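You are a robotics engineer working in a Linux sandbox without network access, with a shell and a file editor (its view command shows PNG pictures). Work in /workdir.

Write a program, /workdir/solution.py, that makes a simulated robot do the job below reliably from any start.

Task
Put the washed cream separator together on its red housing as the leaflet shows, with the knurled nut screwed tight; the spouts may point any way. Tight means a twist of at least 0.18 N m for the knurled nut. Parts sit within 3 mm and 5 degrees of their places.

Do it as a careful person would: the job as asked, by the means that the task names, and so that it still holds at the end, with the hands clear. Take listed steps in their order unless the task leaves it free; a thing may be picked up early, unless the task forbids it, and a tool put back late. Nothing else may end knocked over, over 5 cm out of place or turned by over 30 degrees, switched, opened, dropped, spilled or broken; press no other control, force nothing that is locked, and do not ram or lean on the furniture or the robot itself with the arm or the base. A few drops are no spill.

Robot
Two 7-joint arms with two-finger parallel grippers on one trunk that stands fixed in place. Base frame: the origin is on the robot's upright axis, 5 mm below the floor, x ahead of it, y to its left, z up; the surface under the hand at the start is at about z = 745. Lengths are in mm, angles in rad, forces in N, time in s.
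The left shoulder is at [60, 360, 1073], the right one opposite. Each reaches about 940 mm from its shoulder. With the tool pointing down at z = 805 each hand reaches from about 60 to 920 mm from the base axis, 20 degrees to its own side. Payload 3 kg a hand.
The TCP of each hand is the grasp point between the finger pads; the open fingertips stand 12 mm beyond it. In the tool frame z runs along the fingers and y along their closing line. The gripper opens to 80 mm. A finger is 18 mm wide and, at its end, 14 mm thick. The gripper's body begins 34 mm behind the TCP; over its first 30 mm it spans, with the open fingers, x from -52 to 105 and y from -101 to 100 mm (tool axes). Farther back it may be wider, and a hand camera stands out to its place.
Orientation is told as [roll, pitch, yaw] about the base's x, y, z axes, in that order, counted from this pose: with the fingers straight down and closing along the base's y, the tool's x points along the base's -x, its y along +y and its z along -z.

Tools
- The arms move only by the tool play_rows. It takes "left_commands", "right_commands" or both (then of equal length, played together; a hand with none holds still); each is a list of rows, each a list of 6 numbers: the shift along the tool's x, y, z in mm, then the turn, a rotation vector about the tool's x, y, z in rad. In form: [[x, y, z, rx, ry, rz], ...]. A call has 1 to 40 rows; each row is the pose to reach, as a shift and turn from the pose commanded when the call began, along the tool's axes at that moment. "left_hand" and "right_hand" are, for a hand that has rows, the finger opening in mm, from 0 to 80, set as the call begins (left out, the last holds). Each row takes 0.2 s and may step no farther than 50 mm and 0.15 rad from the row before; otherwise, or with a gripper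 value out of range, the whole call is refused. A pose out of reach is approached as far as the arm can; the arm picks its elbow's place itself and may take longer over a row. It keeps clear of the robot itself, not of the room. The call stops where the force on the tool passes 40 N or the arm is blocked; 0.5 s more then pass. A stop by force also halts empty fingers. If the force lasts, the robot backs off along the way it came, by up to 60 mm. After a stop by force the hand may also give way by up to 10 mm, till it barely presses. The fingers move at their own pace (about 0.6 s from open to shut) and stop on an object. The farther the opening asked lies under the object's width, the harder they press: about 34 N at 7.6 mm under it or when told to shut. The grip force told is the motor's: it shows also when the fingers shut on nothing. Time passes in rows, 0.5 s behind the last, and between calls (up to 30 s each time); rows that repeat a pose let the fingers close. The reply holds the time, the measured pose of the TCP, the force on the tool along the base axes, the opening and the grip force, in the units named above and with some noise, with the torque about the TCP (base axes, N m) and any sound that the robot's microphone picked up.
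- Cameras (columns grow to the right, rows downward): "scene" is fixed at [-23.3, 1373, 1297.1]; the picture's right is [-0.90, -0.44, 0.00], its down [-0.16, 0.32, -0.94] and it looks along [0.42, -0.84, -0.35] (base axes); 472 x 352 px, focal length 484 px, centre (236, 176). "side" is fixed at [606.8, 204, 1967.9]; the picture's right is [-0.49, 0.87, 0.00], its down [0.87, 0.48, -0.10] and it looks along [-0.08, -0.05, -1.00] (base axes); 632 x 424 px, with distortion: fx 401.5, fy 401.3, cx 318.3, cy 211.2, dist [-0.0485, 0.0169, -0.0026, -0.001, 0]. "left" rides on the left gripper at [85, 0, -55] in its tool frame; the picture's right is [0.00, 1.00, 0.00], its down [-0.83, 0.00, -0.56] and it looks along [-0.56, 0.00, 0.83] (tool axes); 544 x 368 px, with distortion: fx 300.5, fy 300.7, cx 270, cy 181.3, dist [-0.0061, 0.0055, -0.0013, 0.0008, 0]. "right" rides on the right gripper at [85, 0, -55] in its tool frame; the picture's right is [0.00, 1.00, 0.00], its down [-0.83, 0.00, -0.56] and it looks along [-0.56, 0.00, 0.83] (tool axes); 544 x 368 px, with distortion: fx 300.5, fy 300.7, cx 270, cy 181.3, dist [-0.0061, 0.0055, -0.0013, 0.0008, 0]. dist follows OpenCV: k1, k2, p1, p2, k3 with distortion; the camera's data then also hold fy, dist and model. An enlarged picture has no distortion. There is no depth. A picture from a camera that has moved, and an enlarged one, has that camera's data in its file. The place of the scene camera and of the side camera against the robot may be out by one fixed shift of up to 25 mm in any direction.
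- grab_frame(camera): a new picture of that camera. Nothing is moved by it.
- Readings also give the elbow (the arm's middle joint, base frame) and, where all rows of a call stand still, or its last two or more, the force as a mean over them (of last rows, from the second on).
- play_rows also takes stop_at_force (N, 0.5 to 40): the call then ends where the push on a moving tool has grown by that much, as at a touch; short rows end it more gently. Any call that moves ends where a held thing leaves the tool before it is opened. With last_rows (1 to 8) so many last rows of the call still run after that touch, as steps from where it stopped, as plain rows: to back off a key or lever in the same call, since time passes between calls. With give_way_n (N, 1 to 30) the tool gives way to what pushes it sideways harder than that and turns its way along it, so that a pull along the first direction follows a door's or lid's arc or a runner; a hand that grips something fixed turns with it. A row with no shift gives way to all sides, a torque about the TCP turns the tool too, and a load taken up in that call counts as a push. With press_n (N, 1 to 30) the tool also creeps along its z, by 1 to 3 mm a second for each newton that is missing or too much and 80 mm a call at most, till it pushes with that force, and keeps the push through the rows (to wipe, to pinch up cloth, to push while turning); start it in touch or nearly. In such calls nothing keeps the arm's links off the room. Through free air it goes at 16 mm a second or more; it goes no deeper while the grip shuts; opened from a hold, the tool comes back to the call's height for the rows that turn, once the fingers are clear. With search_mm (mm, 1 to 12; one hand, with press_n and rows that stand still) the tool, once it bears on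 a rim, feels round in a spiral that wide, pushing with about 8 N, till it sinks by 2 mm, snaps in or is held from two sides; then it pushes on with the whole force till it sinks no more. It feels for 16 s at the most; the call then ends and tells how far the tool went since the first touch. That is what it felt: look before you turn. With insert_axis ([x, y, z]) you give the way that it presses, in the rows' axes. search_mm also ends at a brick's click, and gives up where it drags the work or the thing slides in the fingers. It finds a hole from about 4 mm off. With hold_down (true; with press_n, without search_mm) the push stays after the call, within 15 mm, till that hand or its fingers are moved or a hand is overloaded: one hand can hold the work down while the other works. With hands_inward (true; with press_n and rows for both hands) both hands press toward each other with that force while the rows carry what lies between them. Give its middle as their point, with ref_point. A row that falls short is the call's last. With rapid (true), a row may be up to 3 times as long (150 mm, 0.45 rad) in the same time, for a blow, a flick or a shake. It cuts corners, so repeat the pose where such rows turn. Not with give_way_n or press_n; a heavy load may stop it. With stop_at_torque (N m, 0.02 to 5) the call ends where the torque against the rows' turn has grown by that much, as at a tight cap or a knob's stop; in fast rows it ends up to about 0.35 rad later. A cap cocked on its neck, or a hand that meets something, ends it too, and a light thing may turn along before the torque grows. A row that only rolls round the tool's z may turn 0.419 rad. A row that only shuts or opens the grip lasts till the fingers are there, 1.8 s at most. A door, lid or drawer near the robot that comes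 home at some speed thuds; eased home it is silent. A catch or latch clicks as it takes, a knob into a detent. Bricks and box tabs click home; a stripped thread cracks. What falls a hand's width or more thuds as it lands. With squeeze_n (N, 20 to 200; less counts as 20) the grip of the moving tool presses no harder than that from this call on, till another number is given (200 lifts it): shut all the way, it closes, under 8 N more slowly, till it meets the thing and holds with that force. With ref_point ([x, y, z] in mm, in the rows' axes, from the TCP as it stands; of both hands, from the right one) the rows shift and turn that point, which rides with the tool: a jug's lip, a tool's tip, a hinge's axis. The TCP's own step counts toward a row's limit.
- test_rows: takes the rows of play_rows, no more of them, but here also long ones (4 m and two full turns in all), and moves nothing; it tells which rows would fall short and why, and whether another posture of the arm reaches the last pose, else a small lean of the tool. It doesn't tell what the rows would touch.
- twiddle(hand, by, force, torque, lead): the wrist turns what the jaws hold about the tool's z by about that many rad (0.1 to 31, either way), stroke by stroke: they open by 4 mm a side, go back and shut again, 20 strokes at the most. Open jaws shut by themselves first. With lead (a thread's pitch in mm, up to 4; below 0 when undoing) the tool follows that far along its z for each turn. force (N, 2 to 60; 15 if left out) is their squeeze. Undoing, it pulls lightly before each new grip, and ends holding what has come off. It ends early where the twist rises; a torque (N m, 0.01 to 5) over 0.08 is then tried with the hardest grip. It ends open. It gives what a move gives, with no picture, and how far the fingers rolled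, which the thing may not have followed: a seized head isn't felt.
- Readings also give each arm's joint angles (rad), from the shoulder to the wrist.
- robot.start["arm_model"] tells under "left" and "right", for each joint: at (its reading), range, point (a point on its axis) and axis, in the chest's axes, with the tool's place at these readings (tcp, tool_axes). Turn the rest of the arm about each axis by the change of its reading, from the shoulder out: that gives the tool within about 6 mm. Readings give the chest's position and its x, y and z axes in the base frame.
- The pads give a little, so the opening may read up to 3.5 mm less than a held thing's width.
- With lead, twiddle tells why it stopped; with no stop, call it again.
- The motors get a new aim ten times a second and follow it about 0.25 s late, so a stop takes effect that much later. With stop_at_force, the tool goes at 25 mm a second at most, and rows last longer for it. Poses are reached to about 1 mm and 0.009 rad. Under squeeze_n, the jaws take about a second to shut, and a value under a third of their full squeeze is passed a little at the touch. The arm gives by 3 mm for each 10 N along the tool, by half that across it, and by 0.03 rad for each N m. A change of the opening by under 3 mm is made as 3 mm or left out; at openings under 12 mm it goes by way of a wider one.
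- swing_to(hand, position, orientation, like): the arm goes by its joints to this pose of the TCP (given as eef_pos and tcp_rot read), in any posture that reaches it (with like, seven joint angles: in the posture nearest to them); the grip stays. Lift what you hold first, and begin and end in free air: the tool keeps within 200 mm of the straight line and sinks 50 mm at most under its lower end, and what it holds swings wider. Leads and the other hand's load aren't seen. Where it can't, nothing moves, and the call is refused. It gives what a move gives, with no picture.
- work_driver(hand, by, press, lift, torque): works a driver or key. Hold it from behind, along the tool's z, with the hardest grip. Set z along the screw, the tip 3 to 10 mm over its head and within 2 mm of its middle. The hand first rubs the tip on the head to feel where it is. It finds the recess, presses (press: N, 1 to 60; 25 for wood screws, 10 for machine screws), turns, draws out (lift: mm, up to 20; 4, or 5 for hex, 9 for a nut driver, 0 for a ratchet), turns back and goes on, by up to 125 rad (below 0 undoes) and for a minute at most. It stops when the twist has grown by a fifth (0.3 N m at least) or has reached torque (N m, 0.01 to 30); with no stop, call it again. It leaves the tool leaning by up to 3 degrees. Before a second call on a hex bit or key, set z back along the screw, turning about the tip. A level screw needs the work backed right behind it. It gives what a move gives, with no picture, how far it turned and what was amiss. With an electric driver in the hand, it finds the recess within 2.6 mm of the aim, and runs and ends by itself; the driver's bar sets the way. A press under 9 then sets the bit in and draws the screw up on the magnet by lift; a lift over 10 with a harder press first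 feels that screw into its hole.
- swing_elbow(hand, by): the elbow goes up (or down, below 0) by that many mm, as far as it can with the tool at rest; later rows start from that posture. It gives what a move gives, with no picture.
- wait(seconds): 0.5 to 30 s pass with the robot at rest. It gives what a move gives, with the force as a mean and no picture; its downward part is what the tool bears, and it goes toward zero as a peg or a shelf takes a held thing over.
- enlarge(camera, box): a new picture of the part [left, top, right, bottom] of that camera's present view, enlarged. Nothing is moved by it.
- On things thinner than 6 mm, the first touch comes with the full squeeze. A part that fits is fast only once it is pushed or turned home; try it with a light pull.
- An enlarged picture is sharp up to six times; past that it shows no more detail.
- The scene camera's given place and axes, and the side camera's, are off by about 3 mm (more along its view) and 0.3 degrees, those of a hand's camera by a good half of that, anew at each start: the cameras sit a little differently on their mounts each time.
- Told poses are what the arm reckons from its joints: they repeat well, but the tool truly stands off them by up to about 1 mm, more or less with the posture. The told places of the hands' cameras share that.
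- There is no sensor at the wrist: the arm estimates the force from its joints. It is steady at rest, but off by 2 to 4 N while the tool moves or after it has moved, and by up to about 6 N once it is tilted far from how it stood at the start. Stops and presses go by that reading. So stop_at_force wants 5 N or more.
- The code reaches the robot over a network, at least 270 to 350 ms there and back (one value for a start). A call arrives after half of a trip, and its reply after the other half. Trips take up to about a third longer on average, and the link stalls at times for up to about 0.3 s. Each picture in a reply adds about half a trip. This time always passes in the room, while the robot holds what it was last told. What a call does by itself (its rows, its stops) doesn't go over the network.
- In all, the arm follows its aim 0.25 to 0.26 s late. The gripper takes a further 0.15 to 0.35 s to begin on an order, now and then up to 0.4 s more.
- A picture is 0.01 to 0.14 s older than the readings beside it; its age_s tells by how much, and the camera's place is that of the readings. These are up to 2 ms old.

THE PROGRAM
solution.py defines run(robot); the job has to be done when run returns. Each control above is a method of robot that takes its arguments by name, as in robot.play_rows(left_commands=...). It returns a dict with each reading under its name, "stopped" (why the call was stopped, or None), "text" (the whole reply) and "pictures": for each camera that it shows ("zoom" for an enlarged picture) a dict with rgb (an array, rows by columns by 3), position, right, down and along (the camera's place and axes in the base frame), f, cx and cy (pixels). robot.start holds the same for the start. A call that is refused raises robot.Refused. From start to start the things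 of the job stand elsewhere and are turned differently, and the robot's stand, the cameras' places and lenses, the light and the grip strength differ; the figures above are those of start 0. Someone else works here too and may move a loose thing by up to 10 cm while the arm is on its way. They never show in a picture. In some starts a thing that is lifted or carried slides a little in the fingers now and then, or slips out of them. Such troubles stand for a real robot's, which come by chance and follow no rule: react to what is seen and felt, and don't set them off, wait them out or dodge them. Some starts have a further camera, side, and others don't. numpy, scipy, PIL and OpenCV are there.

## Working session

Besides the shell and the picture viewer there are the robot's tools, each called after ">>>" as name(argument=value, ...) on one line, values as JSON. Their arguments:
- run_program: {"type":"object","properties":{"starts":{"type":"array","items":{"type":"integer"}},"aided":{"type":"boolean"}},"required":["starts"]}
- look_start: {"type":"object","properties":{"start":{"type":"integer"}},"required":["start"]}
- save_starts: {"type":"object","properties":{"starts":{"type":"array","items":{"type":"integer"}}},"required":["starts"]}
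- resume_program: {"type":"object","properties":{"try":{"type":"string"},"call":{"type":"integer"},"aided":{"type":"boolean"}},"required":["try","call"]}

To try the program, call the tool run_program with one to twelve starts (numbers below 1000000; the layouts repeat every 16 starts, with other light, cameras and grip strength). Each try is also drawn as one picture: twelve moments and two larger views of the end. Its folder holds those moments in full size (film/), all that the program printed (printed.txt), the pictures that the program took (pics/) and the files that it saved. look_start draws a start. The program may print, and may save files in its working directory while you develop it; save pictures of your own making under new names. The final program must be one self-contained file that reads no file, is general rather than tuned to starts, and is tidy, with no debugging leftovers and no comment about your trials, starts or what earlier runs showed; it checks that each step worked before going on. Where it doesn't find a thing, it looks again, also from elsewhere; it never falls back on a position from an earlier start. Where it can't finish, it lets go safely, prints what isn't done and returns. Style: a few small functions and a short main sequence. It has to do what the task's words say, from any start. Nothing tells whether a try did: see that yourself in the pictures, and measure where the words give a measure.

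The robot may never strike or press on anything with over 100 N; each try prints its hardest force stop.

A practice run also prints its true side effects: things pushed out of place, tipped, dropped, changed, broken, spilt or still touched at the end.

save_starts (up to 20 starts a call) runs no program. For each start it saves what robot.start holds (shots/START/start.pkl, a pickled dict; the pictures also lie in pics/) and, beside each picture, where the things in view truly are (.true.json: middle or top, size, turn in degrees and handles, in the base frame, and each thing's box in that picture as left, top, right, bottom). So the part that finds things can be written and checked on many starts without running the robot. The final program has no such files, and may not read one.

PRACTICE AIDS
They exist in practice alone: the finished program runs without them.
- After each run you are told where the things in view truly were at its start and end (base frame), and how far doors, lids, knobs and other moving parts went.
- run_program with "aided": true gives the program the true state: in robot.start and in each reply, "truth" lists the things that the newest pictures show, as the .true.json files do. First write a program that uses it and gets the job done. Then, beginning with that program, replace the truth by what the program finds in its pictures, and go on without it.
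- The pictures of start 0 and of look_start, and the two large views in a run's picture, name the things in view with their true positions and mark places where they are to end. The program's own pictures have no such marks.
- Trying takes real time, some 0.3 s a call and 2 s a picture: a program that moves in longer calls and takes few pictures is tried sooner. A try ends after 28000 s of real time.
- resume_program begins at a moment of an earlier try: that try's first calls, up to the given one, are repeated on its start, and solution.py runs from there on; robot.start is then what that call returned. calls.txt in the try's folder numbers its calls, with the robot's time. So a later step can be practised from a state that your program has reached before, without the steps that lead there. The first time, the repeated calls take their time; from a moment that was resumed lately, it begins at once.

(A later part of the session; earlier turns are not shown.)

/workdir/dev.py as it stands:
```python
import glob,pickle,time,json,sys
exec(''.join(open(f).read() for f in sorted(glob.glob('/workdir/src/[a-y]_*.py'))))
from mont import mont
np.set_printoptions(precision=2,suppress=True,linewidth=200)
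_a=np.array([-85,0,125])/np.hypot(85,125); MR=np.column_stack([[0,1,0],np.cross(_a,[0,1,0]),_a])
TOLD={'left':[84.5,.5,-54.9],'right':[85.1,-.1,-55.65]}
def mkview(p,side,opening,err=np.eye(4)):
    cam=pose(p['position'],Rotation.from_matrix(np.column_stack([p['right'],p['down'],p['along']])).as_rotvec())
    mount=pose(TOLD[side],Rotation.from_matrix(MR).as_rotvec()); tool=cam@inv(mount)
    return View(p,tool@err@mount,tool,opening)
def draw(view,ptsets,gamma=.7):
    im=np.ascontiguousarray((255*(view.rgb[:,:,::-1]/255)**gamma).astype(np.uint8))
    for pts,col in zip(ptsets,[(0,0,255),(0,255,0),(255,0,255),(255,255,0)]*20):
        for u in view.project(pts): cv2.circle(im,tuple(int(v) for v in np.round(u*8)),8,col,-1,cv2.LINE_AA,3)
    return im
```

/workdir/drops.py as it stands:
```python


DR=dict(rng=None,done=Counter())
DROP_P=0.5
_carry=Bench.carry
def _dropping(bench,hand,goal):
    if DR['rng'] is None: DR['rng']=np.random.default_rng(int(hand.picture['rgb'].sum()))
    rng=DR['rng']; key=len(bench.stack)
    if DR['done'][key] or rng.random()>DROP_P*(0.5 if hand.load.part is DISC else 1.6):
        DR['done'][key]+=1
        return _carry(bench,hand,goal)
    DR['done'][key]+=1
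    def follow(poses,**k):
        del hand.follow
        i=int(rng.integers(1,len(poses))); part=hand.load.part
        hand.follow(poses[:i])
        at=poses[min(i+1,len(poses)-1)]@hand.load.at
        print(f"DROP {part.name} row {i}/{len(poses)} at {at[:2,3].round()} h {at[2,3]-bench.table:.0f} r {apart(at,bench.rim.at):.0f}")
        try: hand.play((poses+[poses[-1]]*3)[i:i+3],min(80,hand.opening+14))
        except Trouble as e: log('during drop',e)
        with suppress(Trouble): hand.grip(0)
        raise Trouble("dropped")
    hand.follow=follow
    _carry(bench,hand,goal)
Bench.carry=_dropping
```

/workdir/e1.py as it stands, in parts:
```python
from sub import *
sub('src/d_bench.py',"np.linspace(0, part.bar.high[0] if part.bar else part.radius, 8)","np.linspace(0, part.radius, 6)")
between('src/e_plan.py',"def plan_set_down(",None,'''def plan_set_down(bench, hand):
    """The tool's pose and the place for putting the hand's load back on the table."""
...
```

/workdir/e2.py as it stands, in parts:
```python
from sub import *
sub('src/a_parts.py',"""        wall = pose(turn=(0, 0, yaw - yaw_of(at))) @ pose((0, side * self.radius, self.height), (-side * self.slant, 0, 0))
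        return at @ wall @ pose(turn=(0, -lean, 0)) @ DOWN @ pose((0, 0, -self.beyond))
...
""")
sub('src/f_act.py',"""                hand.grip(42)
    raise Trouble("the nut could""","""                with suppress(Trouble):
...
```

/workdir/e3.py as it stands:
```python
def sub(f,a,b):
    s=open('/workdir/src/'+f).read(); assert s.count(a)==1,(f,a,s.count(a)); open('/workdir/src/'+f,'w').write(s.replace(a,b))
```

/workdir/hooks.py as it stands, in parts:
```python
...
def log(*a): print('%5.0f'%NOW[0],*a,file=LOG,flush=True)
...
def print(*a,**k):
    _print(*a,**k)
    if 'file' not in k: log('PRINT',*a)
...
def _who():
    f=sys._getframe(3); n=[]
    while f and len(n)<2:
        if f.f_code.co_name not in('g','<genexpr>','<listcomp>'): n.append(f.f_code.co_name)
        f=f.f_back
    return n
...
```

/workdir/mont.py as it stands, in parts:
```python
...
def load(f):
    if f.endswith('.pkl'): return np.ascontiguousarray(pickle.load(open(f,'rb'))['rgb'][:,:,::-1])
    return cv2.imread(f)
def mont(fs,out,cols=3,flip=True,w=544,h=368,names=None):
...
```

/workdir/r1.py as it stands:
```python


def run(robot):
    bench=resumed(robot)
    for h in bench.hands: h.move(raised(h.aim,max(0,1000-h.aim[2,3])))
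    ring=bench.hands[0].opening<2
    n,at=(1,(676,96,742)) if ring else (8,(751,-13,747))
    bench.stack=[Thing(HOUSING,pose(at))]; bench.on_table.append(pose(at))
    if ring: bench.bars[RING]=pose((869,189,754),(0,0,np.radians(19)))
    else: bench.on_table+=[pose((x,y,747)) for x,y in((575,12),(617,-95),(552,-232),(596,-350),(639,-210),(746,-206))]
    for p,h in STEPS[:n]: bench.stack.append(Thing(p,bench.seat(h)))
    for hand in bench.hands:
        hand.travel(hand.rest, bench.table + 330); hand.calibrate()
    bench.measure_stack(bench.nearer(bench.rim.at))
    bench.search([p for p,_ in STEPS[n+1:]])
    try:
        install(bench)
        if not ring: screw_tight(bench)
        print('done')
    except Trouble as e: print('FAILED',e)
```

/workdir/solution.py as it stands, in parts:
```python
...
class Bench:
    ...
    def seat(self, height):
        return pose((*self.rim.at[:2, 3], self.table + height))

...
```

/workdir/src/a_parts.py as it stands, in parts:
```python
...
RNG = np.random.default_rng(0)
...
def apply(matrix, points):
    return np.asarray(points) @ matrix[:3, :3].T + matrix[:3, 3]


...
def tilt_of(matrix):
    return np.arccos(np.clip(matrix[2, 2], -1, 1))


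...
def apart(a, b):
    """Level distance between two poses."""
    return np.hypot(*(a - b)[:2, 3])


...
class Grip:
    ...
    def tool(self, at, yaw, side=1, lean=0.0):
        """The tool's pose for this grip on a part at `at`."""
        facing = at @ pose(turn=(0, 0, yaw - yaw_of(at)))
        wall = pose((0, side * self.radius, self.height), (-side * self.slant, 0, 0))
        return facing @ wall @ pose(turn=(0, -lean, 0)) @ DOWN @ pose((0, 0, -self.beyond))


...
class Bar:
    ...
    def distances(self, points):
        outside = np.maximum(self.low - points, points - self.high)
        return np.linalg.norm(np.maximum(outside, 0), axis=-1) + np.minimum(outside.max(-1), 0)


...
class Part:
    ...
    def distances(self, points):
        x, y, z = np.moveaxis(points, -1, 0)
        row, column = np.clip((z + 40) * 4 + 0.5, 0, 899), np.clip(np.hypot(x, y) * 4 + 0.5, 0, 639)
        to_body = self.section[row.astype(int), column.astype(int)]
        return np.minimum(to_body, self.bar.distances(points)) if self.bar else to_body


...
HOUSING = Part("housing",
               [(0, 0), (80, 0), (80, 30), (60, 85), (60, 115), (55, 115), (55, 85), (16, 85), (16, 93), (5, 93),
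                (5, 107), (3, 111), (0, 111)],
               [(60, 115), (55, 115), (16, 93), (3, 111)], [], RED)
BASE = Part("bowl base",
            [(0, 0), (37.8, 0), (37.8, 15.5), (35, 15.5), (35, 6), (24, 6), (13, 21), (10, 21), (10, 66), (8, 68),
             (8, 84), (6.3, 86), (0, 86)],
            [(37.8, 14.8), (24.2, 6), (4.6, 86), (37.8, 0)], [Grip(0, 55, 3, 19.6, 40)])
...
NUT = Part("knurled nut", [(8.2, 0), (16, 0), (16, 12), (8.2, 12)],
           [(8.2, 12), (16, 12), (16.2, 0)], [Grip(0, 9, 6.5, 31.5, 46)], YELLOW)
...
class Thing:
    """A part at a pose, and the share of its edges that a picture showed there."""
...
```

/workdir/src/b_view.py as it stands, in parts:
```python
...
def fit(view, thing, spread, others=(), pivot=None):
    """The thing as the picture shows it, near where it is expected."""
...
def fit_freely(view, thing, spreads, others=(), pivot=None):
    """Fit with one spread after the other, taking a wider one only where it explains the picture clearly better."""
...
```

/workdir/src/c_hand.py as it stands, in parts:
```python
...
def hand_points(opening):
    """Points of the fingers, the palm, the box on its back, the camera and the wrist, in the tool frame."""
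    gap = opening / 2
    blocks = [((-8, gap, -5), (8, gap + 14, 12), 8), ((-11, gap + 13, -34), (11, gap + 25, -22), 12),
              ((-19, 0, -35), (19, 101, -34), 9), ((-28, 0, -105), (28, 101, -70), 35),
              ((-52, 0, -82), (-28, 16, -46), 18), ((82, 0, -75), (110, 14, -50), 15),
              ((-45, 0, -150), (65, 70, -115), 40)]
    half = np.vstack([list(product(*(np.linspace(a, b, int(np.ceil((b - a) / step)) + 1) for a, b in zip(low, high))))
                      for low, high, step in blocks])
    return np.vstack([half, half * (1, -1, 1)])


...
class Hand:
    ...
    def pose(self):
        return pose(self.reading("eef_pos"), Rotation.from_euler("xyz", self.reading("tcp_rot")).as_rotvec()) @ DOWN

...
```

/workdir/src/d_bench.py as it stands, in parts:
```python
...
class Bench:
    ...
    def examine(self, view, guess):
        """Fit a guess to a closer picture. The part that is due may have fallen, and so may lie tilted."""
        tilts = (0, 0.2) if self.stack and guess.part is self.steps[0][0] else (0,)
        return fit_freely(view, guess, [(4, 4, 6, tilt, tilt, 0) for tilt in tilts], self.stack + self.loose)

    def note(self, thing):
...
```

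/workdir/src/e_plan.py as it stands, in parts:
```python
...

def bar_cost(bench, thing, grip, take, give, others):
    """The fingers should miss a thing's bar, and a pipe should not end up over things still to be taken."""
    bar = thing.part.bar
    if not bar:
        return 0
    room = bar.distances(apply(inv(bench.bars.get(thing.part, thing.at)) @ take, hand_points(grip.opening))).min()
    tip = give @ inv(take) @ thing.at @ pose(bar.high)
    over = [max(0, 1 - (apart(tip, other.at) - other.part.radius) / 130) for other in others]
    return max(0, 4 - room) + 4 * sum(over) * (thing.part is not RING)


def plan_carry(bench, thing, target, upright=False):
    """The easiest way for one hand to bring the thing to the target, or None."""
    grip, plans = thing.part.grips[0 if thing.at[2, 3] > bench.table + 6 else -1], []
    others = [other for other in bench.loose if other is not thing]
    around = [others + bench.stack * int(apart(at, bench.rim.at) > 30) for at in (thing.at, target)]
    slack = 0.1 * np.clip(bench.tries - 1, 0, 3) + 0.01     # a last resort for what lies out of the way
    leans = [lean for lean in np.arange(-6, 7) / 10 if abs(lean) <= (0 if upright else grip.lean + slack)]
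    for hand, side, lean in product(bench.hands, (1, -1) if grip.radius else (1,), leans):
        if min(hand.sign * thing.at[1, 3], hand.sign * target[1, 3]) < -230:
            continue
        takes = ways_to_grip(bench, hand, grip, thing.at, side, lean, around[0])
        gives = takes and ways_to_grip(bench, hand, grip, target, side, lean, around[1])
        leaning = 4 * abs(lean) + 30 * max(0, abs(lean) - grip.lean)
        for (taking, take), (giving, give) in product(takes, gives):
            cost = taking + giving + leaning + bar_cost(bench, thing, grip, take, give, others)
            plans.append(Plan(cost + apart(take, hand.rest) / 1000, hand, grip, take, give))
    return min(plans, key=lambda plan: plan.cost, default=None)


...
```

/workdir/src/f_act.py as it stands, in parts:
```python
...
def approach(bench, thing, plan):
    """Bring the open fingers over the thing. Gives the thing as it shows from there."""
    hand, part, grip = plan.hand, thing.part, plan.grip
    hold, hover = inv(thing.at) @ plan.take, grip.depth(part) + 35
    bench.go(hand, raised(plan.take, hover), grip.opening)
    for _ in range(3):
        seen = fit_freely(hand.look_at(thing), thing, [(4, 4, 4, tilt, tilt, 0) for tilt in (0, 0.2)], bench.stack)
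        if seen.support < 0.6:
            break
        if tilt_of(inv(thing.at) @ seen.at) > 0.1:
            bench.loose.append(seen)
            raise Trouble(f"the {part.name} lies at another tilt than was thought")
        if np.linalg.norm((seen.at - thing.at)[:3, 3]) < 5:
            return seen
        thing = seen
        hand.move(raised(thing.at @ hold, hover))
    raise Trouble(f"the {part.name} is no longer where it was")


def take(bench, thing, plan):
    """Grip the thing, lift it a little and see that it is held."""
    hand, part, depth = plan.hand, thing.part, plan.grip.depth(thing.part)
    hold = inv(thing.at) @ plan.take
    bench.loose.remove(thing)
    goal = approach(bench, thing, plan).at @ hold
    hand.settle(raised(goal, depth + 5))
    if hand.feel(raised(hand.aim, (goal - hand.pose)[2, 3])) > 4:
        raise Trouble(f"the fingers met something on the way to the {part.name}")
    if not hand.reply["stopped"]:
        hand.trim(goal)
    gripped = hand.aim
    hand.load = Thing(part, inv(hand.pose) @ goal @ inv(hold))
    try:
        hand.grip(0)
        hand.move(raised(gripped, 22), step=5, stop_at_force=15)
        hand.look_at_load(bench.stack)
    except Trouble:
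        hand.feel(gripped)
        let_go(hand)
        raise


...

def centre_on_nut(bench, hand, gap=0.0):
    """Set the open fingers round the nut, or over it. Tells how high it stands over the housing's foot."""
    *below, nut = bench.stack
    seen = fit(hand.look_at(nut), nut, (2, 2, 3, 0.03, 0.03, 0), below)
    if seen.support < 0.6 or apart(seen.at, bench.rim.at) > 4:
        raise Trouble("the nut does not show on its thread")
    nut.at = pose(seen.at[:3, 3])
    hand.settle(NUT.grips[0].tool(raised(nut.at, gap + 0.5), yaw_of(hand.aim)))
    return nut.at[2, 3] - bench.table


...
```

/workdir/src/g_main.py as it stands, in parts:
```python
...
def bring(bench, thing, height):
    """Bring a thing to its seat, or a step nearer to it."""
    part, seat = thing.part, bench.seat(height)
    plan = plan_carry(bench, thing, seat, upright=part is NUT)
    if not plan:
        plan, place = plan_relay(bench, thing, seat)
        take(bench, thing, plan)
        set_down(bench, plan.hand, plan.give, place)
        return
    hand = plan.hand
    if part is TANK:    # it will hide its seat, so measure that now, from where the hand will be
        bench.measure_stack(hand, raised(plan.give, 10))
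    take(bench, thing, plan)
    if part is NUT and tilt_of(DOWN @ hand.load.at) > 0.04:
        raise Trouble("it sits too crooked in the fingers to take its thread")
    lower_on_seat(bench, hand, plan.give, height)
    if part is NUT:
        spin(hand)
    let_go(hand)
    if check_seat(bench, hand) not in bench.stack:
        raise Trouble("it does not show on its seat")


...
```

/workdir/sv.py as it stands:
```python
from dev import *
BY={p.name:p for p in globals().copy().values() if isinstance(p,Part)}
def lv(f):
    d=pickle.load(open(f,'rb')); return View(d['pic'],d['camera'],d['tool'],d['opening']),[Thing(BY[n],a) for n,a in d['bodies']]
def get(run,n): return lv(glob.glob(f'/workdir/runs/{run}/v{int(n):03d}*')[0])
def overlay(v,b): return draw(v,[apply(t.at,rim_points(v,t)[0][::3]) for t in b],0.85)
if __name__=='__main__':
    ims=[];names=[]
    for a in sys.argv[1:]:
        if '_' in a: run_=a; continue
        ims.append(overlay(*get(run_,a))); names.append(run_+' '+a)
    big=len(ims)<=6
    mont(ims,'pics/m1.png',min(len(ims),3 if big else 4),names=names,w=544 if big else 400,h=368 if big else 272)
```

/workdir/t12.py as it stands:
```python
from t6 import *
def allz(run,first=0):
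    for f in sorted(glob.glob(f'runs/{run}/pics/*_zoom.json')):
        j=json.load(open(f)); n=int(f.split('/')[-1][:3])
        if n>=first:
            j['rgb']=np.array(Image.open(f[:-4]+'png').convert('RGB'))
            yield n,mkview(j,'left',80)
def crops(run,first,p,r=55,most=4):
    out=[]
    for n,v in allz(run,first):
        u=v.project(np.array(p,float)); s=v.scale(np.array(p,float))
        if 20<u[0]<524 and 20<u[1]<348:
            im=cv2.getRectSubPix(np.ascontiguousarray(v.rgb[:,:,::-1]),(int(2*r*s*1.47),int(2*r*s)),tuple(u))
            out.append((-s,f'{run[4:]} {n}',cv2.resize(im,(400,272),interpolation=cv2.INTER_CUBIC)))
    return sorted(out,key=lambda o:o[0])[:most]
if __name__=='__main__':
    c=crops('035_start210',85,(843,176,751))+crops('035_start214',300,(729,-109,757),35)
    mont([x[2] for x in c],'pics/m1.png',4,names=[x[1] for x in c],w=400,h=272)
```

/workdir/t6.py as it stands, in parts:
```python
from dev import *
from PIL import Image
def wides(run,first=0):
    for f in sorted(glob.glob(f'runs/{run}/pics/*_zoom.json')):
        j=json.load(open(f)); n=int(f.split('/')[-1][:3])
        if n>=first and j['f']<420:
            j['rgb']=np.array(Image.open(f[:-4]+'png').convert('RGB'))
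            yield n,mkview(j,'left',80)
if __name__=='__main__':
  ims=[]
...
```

```bash
cd /workdir && cut -c1-200 runs/038_start210/log.txt; cat runs/038_start210/calls.txt | tail -20 | tr '\n' ';'; echo; grep -v "scan<\|examine" runs/039_start214/log.txt | cut -c1-330 | head -20; grep "knurled nut \[" runs/039_start214/log.txt | cut -c1-150| head -12
```

```text
  142 calib [ 0.5 -1.8  0.7]
  146 calib [-3.  -0.4  0.5]
  150   v1 follow_rim<measure_stack housing [747.5  -4.8 745.4] tilt 0.0 d [-3.5  8.2 -1.6] q 0.08 op 79.9
  154   v2 follow_rim<measure_stack housing [745.9 -15.2 747.9] tilt 0.0 d [-5.1 -2.2  0.9] q 0.05 op 79.9
  158   v3 follow_rim<measure_stack housing [745.1 -19.3 748.3] tilt 0.0 d [-5.9 -6.3  1.3] q 0.10 op 79.9
71 125.5 s enlarge;72 130.2 s play_rows;73 131.6 s wait;74 131.9 s grab_frame;75 132.7 s grab_frame;76 134.3 s play_rows;77 135.3 s play_rows;78 137.2 s play_rows;79 140.5 s play_rows;80 142.4 s play_rows;81 142.7 s enlarge;82 144.3 s play_rows;83 146.2 s play_rows;84 146.6 s enlarge;85 150.3 s play_rows;86 150.7 s enlarge;87 153.6 s play_rows;88 154.0 s enlarge;89 157.7 s play_rows;90 158.1 s enlarge;
  497 calib [-1.9 -0.9  0.5]
  504 calib [-0.4 -0.   1.1]
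  509   v1 follow_rim<measure_stack housing [751.2 -13.1 746.6] tilt 0.0 d [ 0.2 -0.1 -0.4] q 0.98 op 80.0
  513   fold right took 1.8 None [-0.4  0.2 -0.4] [ 0.  -0.8  0.1  2.6  0.   1.3  0.1]
  516 SCAN (400, 380) 2 cpu 2
  521 SCAN (640, 250) 3 cpu 3
  527   fold left took 2.2 None [-0.3 -0.2 -0.2] [-0.  -0.8 -0.1  2.6 -0.   1.3 -0.1]
  530 SCAN (400, -330) 5 cpu 7
  538   fold right took 1.7 None [-0.3 -0.2  0.1] [ 0.1 -0.8  0.1  2.6  0.   1.3  0.1]
  541 SCAN (400, 380) 5 cpu 8
  545 SCAN (640, 250) 5 cpu 8
  548   fold left took 1.9 None [ 0.   0.5 -0.4] [-0.  -0.8 -0.1  2.6 -0.   1.3 -0.1]
  552 SCAN (400, -330) 5 cpu 10
  557 SCAN (640, -220) 6 cpu 13
  557 PLAN knurled nut [ 732.6 -107.8] None
  557 RELAY right [ 606.5 -222.5] cost 12.33
  571   v12 fit_freely<approach knurled nut [ 734.  -103.5  745.7] tilt 14.0 d [1.4 4.3 0.4] q 0.82 op 46.0
  571   v12 fit_freely<approach knurled nut [ 734.5 -103.   744. ] tilt 11.8 d [ 2.   4.8 -1.3] q 0.92 op 46.0
  571 TROUBLE right stopped in row 1 (right hand): the force on the tool passed its limit at 51 N (the readings are from after the stop); the commanded pose is now the measured one [ 730.8 -107.2  801.6] goal [ 730.7 -103.8  802.3] [-1.6 -2.4  3. ] 46.0 [ 0.2  0.8  0.2  1.8 -0.   0.2 -0.8]
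  571 PRINT knurled nut: stopped in row 1 (right hand): the force on the tool passed its limit at 51 N (the readings are from after the stop); the commanded pose is now the measured one
  530   v7 fit_freely<examine knurled nut [ 733.1 -106.7  741.6] tilt 0.0 d [ 5.   2.8 -5. ] q 0.53 op 80.0
  530   v7 fit_freely<examine knurled nut [ 737.  -106.2  743.8] tilt 17.2 d [ 9.   3.3 -2.8] q 0.61 op 80.0
  552   v9 fit_freely<examine knurled nut [ 733.3 -106.5  741.5] tilt 0.0 d [ 3.8  1.9 -5.1] q 0.51 op 80.0
  552   v9 fit_freely<examine knurled nut [ 732.2 -109.3  749.5] tilt 17.1 d [ 2.7 -0.9  2.9] q 0.64 op 80.0
  557   v10 fit_freely<examine knurled nut [ 730.3 -107.8  744.5] tilt 0.0 d [ 2.8  1.9 -2. ] q 0.61 op 80.0
  557   v10 fit_freely<examine knurled nut [ 732.6 -107.8  745.3] tilt 14.0 d [ 5.1  1.9 -1.3] q 0.81 op 80.0
  557 PLAN knurled nut [ 732.6 -107.8] None
  571   v12 fit_freely<approach knurled nut [ 734.  -103.5  745.7] tilt 14.0 d [1.4 4.3 0.4] q 0.82 op 46.0
  571   v12 fit_freely<approach knurled nut [ 734.5 -103.   744. ] tilt 11.8 d [ 2.   4.8 -1.3] q 0.92 op 46.0
  578   v13 check_seat<inspect_seat knurled nut [743.9 -16.3 914.1] tilt 0.5 d [-7.3 -3.2 -6.5] q 0.41 op 80.0
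  578   v13 check_seat<inspect_seat knurled nut [736.  -20.7 925.2] tilt 1.7 d [-15.1  -7.6  -1.4] q 0.69 op 80.0
  582   v14 check_seat<inspect_seat knurled nut [752.  -16.3 913.3] tilt 3.4 d [ 0.8 -3.2 -7.2] q 0.32 op 80.0
```

View /workdir/runs/038_start210/film.png

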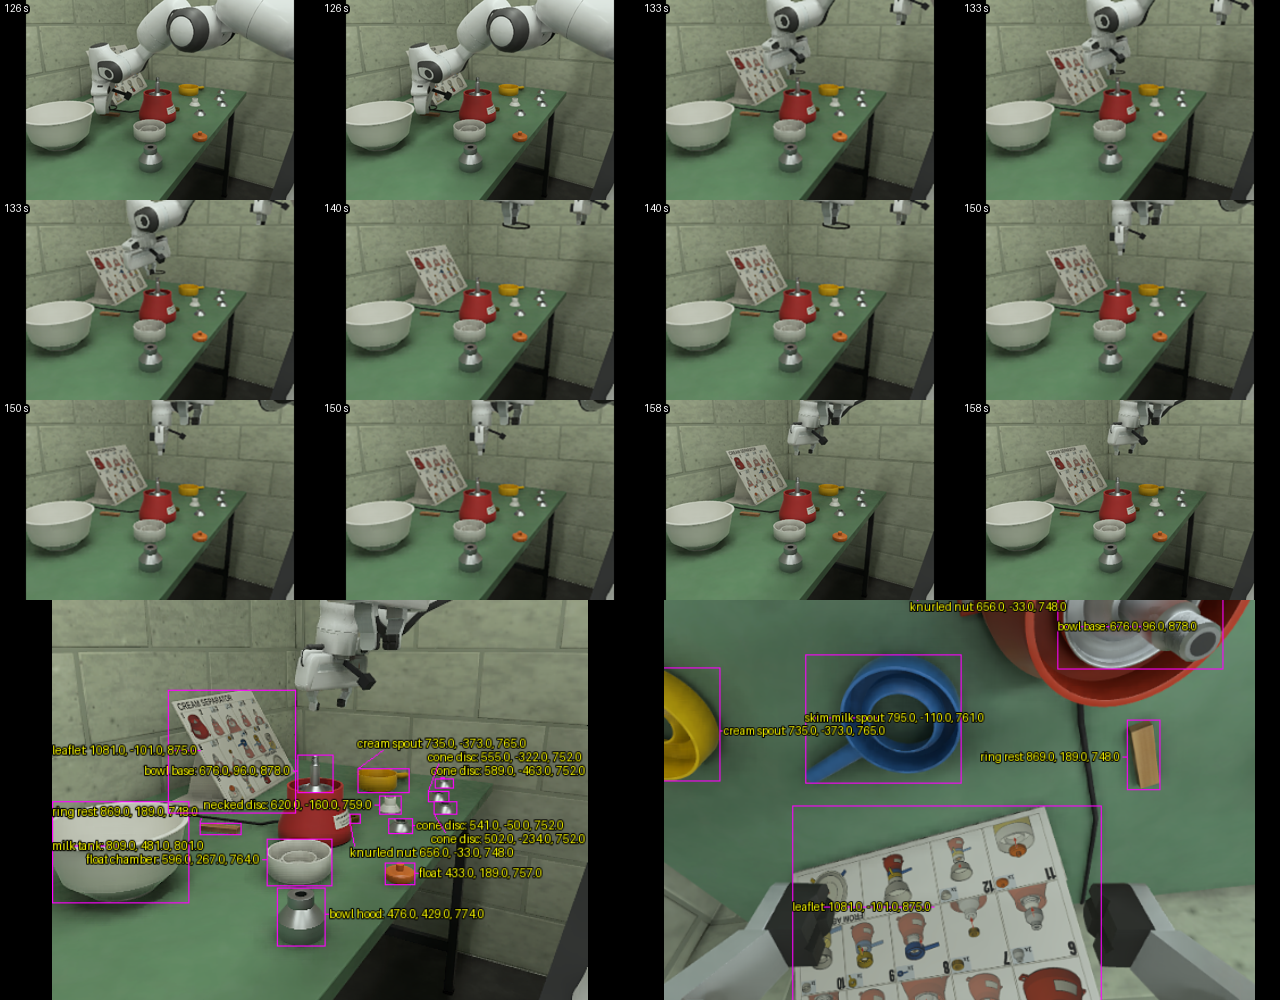

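```bash
cd /workdir && python - <<'E'
from t12 import *
from sv import lv,overlay
v,b=lv(glob.glob('runs/039_start214/v012*')[0])
H=Thing(HOUSING,pose((751.2,-13.1,746.6)))
P=apply(pose((0,3,0))@v.tool,hand_points(46)); d=H.distances(P); r=np.hypot(*(P-H.at[:3,3])[:,:2].T); z=P[:,2]-746.6
print('tool',v.tool[:3,3],'tilt',np.degrees(np.pi-tilt_of(v.tool)),'min d',d.min(),hand_points(46)[d.argmin()])
for by in (-43,-13,17): 
    Q=P+(0,0,by); print(by,H.distances(Q).min(),'points inside the wall',np.sum((r<55)&(z+by<115)))
ims=[overlay(v,[]),overlay(v,b[-1:])]
for t in (0.25,0.4):
    g=Thing(NUT,pose((729,-109,757),(0,-t,0))@pose((0,0,-6)))
    s=fit(v,g,(2,2,1,.15,.15,0),[H],pivot=(0,0,6)); print(s.support,apply(s.at,(0,0,6)),s.at[:3,2],np.degrees(tilt_of(s.at)),apply(s.at,NUT.points)[:,2].min()); ims.append(overlay(v,[s]))
mont(ims,'pics/m1.png',2,w=544,h=368,names=['','run','a','b'])
E
```

```text
tool [ 727.77 -110.55  803.57] tilt 27.18198292753716 min d 6.791474 [-8. 30. 12.]
-43 2.09845 points inside the wall 0
-13 2.5 points inside the wall 0
17 12.533722 points inside the wall 0
0.766497461928934 [ 729.95 -107.97  755.62] [-0.22 -0.01  0.97] 13.022979068213644 746.1737883745366
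0.766497461928934 [ 729.96 -107.94  755.6 ] [-0.22 -0.01  0.97] 13.022678265163645 746.1572231828652
```

View /workdir/pics/m1.png

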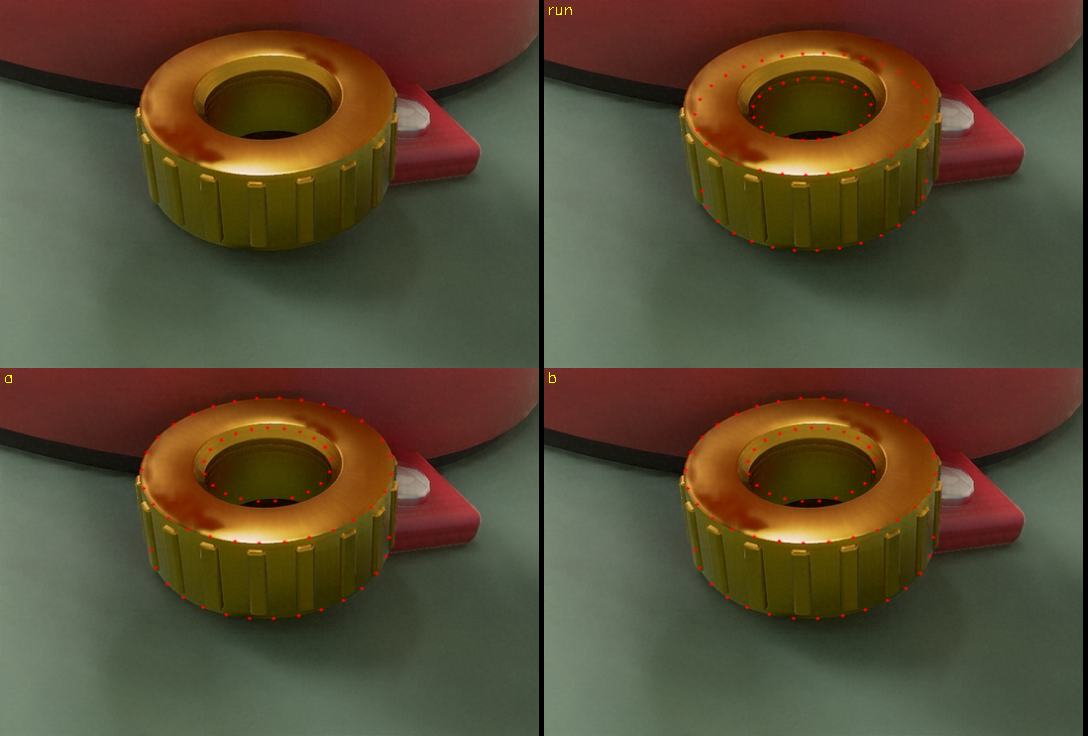

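```bash
cd /workdir && python - <<'E'
from t12 import *
from sv import lv,overlay
v,b=lv(glob.glob('runs/039_start214/v012*')[0])
H=Thing(HOUSING,pose((751.2,-13.1,746.6)))
T=v.tool.copy(); T[:3,3]=(730.8,-106.5,801.6)
hp=hand_points(46); P=apply(T,hp); d=H.distances(P); r=np.hypot(*(P-H.at[:3,3])[:,:2].T); z=P[:,2]-746.6
for name,m in(('tip',hp[:,2]>-6),('knuckle',(hp[:,2]<-20)&(hp[:,2]>-34)),('palm',(hp[:,2]<=-34)&(hp[:,2]>-36)),('box',(hp[:,0]<-27)&(hp[:,2]>-83)),('rest',hp[:,2]<-69)):
    i=np.flatnonzero(m)[d[m].argmin()]; print(name,hp[i],'d %.1f r %.1f z %.1f'%(d[i],r[i],z[i]))
E
```

```text
tip [-8. 37. 12.] d 4.0 r 80.7 z 39.9
knuckle [-11.  36. -22.] d 25.8 r 92.8 z 71.6
palm [-19.    25.25 -34.  ] d 28.3 r 89.6 z 87.8
box [-52.  16. -46.] d 4.2 r 64.3 z 113.8
rest [-52.  16. -82.] d 36.6 r 79.9 z 145.8
```

```bash
cd /workdir && python - <<'E'
from e3 import sub
sub('d_bench.py','''        return fit_freely(view, guess, [(4, 4, 6, tilt, tilt, 0) for tilt in tilts], self.stack + self.loose)
''','''        seen = fit_freely(view, guess, [(4, 4, 6, tilt, tilt, 0) for tilt in tilts], self.stack + self.loose)
        if tilt_of(seen.at) > 0.05:     # its distance is then unsure, but it has to touch the table
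            sight, lowest = (seen.at - view.camera)[:3, 3], apply(seen.at, seen.part.points)[:, 2].min()
            seen.at = pose(sight / sight[2] * (self.table - lowest)) @ seen.at
        return seen
''')
sub('c_hand.py','((-52, 0, -82), (-28, 16, -46), 18)','((-55, 0, -82), (-28, 19, -43), 20)')
sub('a_parts.py','(80, 30), (60, 85)','(80, 40), (60, 85)')
E
sh mk.sh hooks.py resume.py r1.py
```

```text
(no output)
```

>>> resume_program(try="035_start210", call=73)

```text
start 210: the program crashed; ended at 160 s after 18 calls; force stops 0; side effects: none; picture: runs/040_start210/film.png
truly, at the start (base frame, mm): bowl base middle [503.0, 69.0, 785.0], turned -79.0 degrees; rubber ring middle [869.0, 189.0, 756.0], turned -71.0 degrees; cone disc middle [541.0, -50.0, 752.0], turned 166.0 degrees; cone disc middle [589.0, -463.0, 752.0], turned -43.0 degrees; cone disc middle [502.0, -234.0, 752.0], turned 172.0 degrees; cone disc middle [555.0, -322.0, 752.0], turned -77.0 degrees; necked disc middle [620.0, -160.0, 759.0], turned -143.0 degrees; bowl hood middle [476.0, 429.0, 774.0], turned -35.0 degrees; skim milk spout middle [795.0, -110.0, 761.0], turned -63.0 degrees; cream spout middle [735.0, -373.0, 765.0], turned -102.0 degrees; float chamber middle [596.0, 267.0, 764.0], turned -111.0 degrees; float middle [433.0, 189.0, 757.0], turned -23.0 degrees; milk tank middle [809.0, 481.0, 801.0], turned -82.0 degrees; knurled nut middle [656.0, -33.0, 748.0], turned 35.0 degrees; ring rest middle [869.0, 189.0, 748.0], turned 19.0 degrees
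truly, at the end (base frame, mm): bowl base middle [676.0, 96.0, 878.0], turned -69.0 degrees; rubber ring middle [676.0, 96.0, 843.0], turned -125.0 degrees; cone disc middle [541.0, -50.0, 752.0], turned 166.0 degrees; cone disc middle [589.0, -463.0, 752.0], turned -43.0 degrees; cone disc middle [502.0, -234.0, 752.0], turned 172.0 degrees; cone disc middle [555.0, -322.0, 752.0], turned -77.0 degrees; necked disc middle [620.0, -160.0, 759.0], turned -143.0 degrees; bowl hood middle [476.0, 429.0, 774.0], turned -35.0 degrees; skim milk spout middle [795.0, -110.0, 761.0], turned -63.0 degrees; cream spout middle [735.0, -373.0, 765.0], turned -102.0 degrees; float chamber middle [596.0, 267.0, 764.0], turned -111.0 degrees; float middle [433.0, 189.0, 757.0], turned -23.0 degrees; milk tank middle [809.0, 481.0, 801.0], turned -82.0 degrees; knurled nut middle [656.0, -33.0, 748.0], turned 35.0 degrees; ring rest middle [869.0, 189.0, 748.0], turned 19.0 degrees; leaflet middle [1081.0, -101.0, 875.0], turned -76.0 degrees
Traceback (most recent call last):
  File "solution.py", line 1349, in run
    bench.measure_stack(bench.nearer(bench.rim.at))
    ~~~~~~~~~~~~~~~~~~~^^^^^^^^^^^^^^^^^^^^^^^^^^^^
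  File "solution.py", line 765, in measure_stack
    raise Trouble(f"the {self.rim.part.name} does not show from close by")
<run_path>.Trouble: the housing does not show from close by
```

>>> resume_program(try="035_start214", call=271)

```text
start 214: the program ran to its end; ended at 718 s after 98 calls; force stops 0; side effects: none; picture: runs/041_start214/film.png
truly, at the start (base frame, mm): bowl base middle [575.0, 12.0, 790.0], turned 81.0 degrees; rubber ring middle [868.0, 59.0, 762.0], turned -67.0 degrees; cone disc middle [617.0, -95.0, 757.0], turned 137.0 degrees; cone disc middle [552.0, -232.0, 757.0], turned -81.0 degrees; cone disc middle [596.0, -350.0, 757.0], turned -102.0 degrees; cone disc middle [707.0, -525.0, 757.0], turned -76.0 degrees; necked disc middle [639.0, -210.0, 764.0], turned -94.0 degrees; bowl hood middle [632.0, 374.0, 779.0], turned 103.0 degrees; skim milk spout middle [848.0, -266.0, 766.0], turned -92.0 degrees; cream spout middle [732.0, -359.0, 770.0], turned 91.0 degrees; float chamber middle [575.0, 161.0, 769.0], turned -98.0 degrees; float middle [694.0, 196.0, 762.0], turned 168.0 degrees; milk tank middle [882.0, 389.0, 806.0], turned -74.0 degrees; knurled nut middle [746.0, -206.0, 753.0], turned -97.0 degrees
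truly, at the end (base frame, mm): bowl base middle [751.0, -13.0, 883.0], turned 72.0 degrees; bowl hood middle [751.0, -13.0, 882.0], turned 73.0 degrees; skim milk spout middle [848.0, -266.0, 766.0], turned -92.0 degrees; cream spout middle [732.0, -359.0, 770.0], turned 91.0 degrees; float chamber middle [575.0, 161.0, 769.0], turned -98.0 degrees; float middle [694.0, 196.0, 762.0], turned 168.0 degrees; milk tank middle [882.0, 389.0, 806.0], turned -74.0 degrees; knurled nut middle [729.0, -109.0, 757.0], turned 82.0 degrees
knurled nut: the fingers met something on the way to the knurled nut
knurled nut: the knurled nut lies at another tilt than was thought
knurled nut: the knurled nut is out of reach
knurled nut: the knurled nut is out of reach
knurled nut: the knurled nut is out of reach
knurled nut: the knurled nut is out of reach
knurled nut: the knurled nut is out of reach
knurled nut: the knurled nut is out of reach
knurled nut: the knurled nut is out of reach
knurled nut: the knurled nut is out of reach
FAILED the knurled nut could not be put in its place
```

```bash
cd /workdir && grep "knurled nut \[\|RELAY\|feel\|PRINT" runs/041_start214/log.txt | grep -v check_seat | cut -c1-150| head -22; ls runs/041_start214 | grep approach; ls runs/041_start214 | grep fit_fr | tr '\n' ' '
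```

```text
  531   v8 fit_freely<examine knurled nut [ 736.5 -104.8  737.5] tilt 0.0 d [ 4.3  4.3 -9.2] q 0.51 op 80.0
  531   v8 fit_freely<examine knurled nut [ 738.3 -105.5  742.5] tilt 17.9 d [ 6.1  3.6 -4.1] q 0.61 op 80.0
  553   v9 fit_freely<examine knurled nut [ 733.9 -106.4  740.8] tilt 0.0 d [ 2.9  4.  -5.9] q 0.56 op 80.0
  553   v9 fit_freely<examine knurled nut [ 734.8 -107.5  746.4] tilt 16.2 d [ 3.8  2.8 -0.2] q 0.55 op 80.0
  558   v10 fit_freely<examine knurled nut [ 727.4 -111.1  755.1] tilt 0.0 d [-0.8 -0.3  8.5] q 0.66 op 80.0
  558   v10 fit_freely<examine knurled nut [ 732.5 -107.7  745.1] tilt 14.2 d [ 4.2  3.1 -1.5] q 0.84 op 80.0
  558 PLAN knurled nut [ 730.7 -109.2] None
  558 RELAY right [ 606.5 -222.5] cost 7.77
  573   v12 fit_freely<approach knurled nut [ 733.3 -102.4  744.7] tilt 14.2 d [ 2.7  6.8 -5.8] q 0.86 op 46.0
  575   v13 fit_freely<approach knurled nut [ 733.2 -102.5  744.9] tilt 14.2 d [-0.1 -0.1  0.2] q 0.80 op 46.0
  575   v13 fit_freely<approach knurled nut [ 732.6 -103.   743.8] tilt 12.2 d [-0.8 -0.6 -0.9] q 0.84 op 46.0
  583   feel left 10.7 [-0.1 -1.3  9.9] touch [0.9 1.7 1.9]
  583 PRINT knurled nut: the fingers met something on the way to the knurled nut
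  604   v17 fit_freely<examine knurled nut [ 725.8 -110.   753.2] tilt 0.0 d [-2.7 -1.6  6.6] q 0.64 op 80.0
  604   v17 fit_freely<examine knurled nut [ 733.8 -108.3  745.4] tilt 22.4 d [ 5.3  0.2 -1.3] q 0.87 op 80.0
  604 PLAN knurled nut [ 730.9 -108.8] None
  604 RELAY right [ 641.5 -170.4] cost 7.86
  619   v19 fit_freely<approach knurled nut [ 735.8 -104.9  748.4] tilt 22.4 d [ 4.9  3.9 -4.3] q 0.72 op 46.0
  619   v19 fit_freely<approach knurled nut [ 735.6 -103.3  743.9] tilt 12.3 d [ 4.7  5.5 -8.8] q 0.84 op 46.0
  619 PRINT knurled nut: the knurled nut lies at another tilt than was thought
  642 PLAN knurled nut [ 735.6 -103.3] None
  642 PRINT knurled nut: the knurled nut is out of reach
v002_fit_freely.pkl v003_fit_freely.pkl v004_fit_freely.pkl v005_fit_freely.pkl v006_fit_freely.pkl v007_fit_freely.pkl v008_fit_freely.pkl v009_fit_freely.pkl v010_fit_freely.pkl v011_fit_freely.pkl v012_fit_freely.pkl v013_fit_freely.pkl v017_fit_freely.pkl v018_fit_freely.pkl v019_fit_freely.pkl v023_fit_freely.pkl 
```

```bash
cd /workdir && cat > t14.py <<'E'
from t12 import *
from sv import lv
M={'A':[(8.2,12),(16,12),(16.2,0)],'B':[(9.4,12),(16,12),(16.2,0)],'C':[(9.4,12),(15.8,12),(16,0),(8.2,10.8)]}
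M={k:replace(NUT,rims=r) for k,r in M.items()}
H=Thing(HOUSING,pose((751.2,-13.1,746.6)))
for f in ['041_start214/v012','041_start214/v013','041_start214/v019','041_start214/v008','041_start214/v009','041_start214/v010','041_start214/v017']:
    v,b=lv(glob.glob(f'runs/{f}*')[0]); out=f
    for k,p in M.items():
        g=Thing(p,pose((730.7,-109.2,750.5),(0,-.2*(v.f<1400),0)))
        s=fit(v,g,(4,4,4,.2,.2,0),[H]); out+=f'  {k} {s.support:.2f} {(apply(s.at,(0,0,6))-(729,-109,757)).round(1)} {s.at[:2,2]}'
    print(out)
for kind in('approach','centre_on_nut','look_at_load','scan'):
    R={k:[] for k in M}
    for f in sorted(glob.glob(f'runs/03[23]*/v*_{kind}.pkl'))[::5 if kind=='centre_on_nut' else 1]:
        d=pickle.load(open(f,'rb'))
        if d['bodies'][0][0]!=NUT.name or len(R['A'])>=24: continue
        v,b=lv(f); t=b[0]; others=[Thing(BASE,pose((*t.at[:2,3],t.at[2,3]-75)))] if kind=='centre_on_nut' else []
        for k,p in M.items():
            s=fit(v,Thing(p,pose(RNG.normal(0,1,3))@t.at),(3,3,3,0,0,0),others); R[k].append((s.support,(s.at-t.at)[2,3],apart(s.at,t.at)))
    for k in M: print(kind,k,len(R[k]),*[np.percentile(np.array(R[k])[:,i],[0,10,50,100]) for i in range(3)])
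E
python t14.py
```

```text
041_start214/v012  A 0.91 [ 1.8  6.1 -7.1] [-0.19  0.05]  B 0.99 [ 0.4  0.3 -1. ] [-0.23 -0.01]  C 0.98 [ 0.3  0.1 -0.9] [-0.22 -0.01]
041_start214/v013  A 0.84 [ 2.3  6.3 -7.2] [-0.2   0.06]  B 1.00 [ 0.4  0.4 -1.1] [-0.22 -0.01]  C 0.98 [ 0.4  0.2 -1. ] [-0.23 -0.02]
041_start214/v019  A 0.84 [ 5.3  5.9 -7.2] [-0.2   0.05]  B 1.00 [ 1.4  0.7 -1.5] [-0.22 -0.01]  C 0.98 [ 1.2  0.3 -1.2] [-0.23 -0.02]
041_start214/v008  A 0.59 [ 3.8  0.7 -4.5] [-0.27 -0.1 ]  B 0.91 [ 3.7  0.7 -4.1] [-0.23 -0.01]  C 0.91 [ 1.3 -0.7 -1.3] [-0.23 -0.01]
041_start214/v009  A 0.57 [ 0.8 -1.1 -1. ] [-0.25 -0.08]  B 0.91 [ 3.8  0.7 -4. ] [-0.22 -0.01]  C 0.85 [ 0.6 -1.  -0.4] [-0.22 -0.01]
041_start214/v010  A 0.84 [ 1.9  1.  -5.7] [-0.25 -0.03]  B 0.89 [ 1.3  0.6 -3.8] [-0.25 -0.01]  C 0.90 [-0.2 -0.6  0.4] [-0.23 -0.01]
041_start214/v017  A 0.87 [ 2.5  0.1 -5.8] [-0.37 -0.09]  B 0.89 [ 1.9  0.1 -4.2] [-0.36 -0.08]  C 0.89 [ 0.8 -0.2 -1.8] [-0.35 -0.07]
approach A 24 [0.96 0.98 0.99 1.  ] [-0.01 -0.01 -0.    0.01] [0.   0.   0.   0.02]
approach B 24 [0.68 0.68 0.72 0.82] [-0.66 -0.49 -0.01  0.29] [0.01 0.03 0.14 0.67]
approach C 24 [0.64 0.66 0.71 0.8 ] [0.4  0.59 1.13 1.87] [0.16 0.36 0.97 1.74]
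centre_on_nut A 24 [0.94 0.97 0.99 1.  ] [-0.03 -0.01 -0.    0.03] [0.   0.   0.01 0.04]
centre_on_nut B 24 [0.67 0.69 0.73 0.83] [-0.34 -0.18 -0.06  0.09] [0.02 0.02 0.09 0.48]
centre_on_nut C 24 [0.64 0.65 0.69 0.77] [0.36 0.52 0.63 1.03] [0.38 0.68 0.85 1.49]
look_at_load A 24 [0.89 0.93 0.99 1.  ] [-0.06 -0.03 -0.01  0.05] [0.01 0.02 0.03 0.09]
look_at_load B 24 [0.56 0.67 0.71 0.86] [-3.44 -3.05 -0.23  0.04] [0.03 0.05 0.28 3.46]
look_at_load C 24 [0.56 0.63 0.68 0.82] [-2.92 -2.75  0.23  0.67] [0.13 0.42 0.77 2.57]
scan A 24 [0.31 0.83 0.88 0.99] [-4.18 -3.38 -1.02  0.13] [0.   0.03 0.62 5.7 ]
scan B 24 [0.26 0.56 0.62 0.7 ] [-3.5  -2.94 -0.69  0.7 ] [0.05 0.16 0.75 4.9 ]
scan C 24 [0.29 0.58 0.63 0.69] [-1.01  1.16  3.08  6.16] [0.26 0.72 2.   4.05]
```

```bash
cd /workdir && python - <<'E'
from e3 import sub
sub('g_main.py','''    part, seat = thing.part, bench.seat(height)
''','''    part, seat = thing.part, bench.seat(height)
    bench.loose.remove(thing)
''')
sub('f_act.py','''    bench.loose.remove(thing)
''','')
sub('g_main.py','''            bench.loose.append(seen)
            take(''','''            take(''')
sub('e_plan.py','''    others = [other for other in bench.loose if other is not thing]
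    around = [others + bench''','''    around = [bench.loose + bench''')
sub('e_plan.py','bar_cost(bench, thing, grip, take, give, others):','bar_cost(bench, thing, grip, take, give):')
sub('e_plan.py','bar_cost(bench, thing, grip, take, give, others)\n','bar_cost(bench, thing, grip, take, give)\n')
sub('e_plan.py','for other in others]\n    return max(0, 4','for other in bench.loose]\n    return max(0, 4')
E
sed -i "s/if f.f_code.co_name not in('g',/if f.f_code.co_name not in('g','fit_freely',/" hooks.py; sh mk.sh hooks.py drops.py; python -c "exec(open('/workdir/solution.py').read().replace('log.txt','/tmp/log.txt'))"
```

```text
(no output)
```

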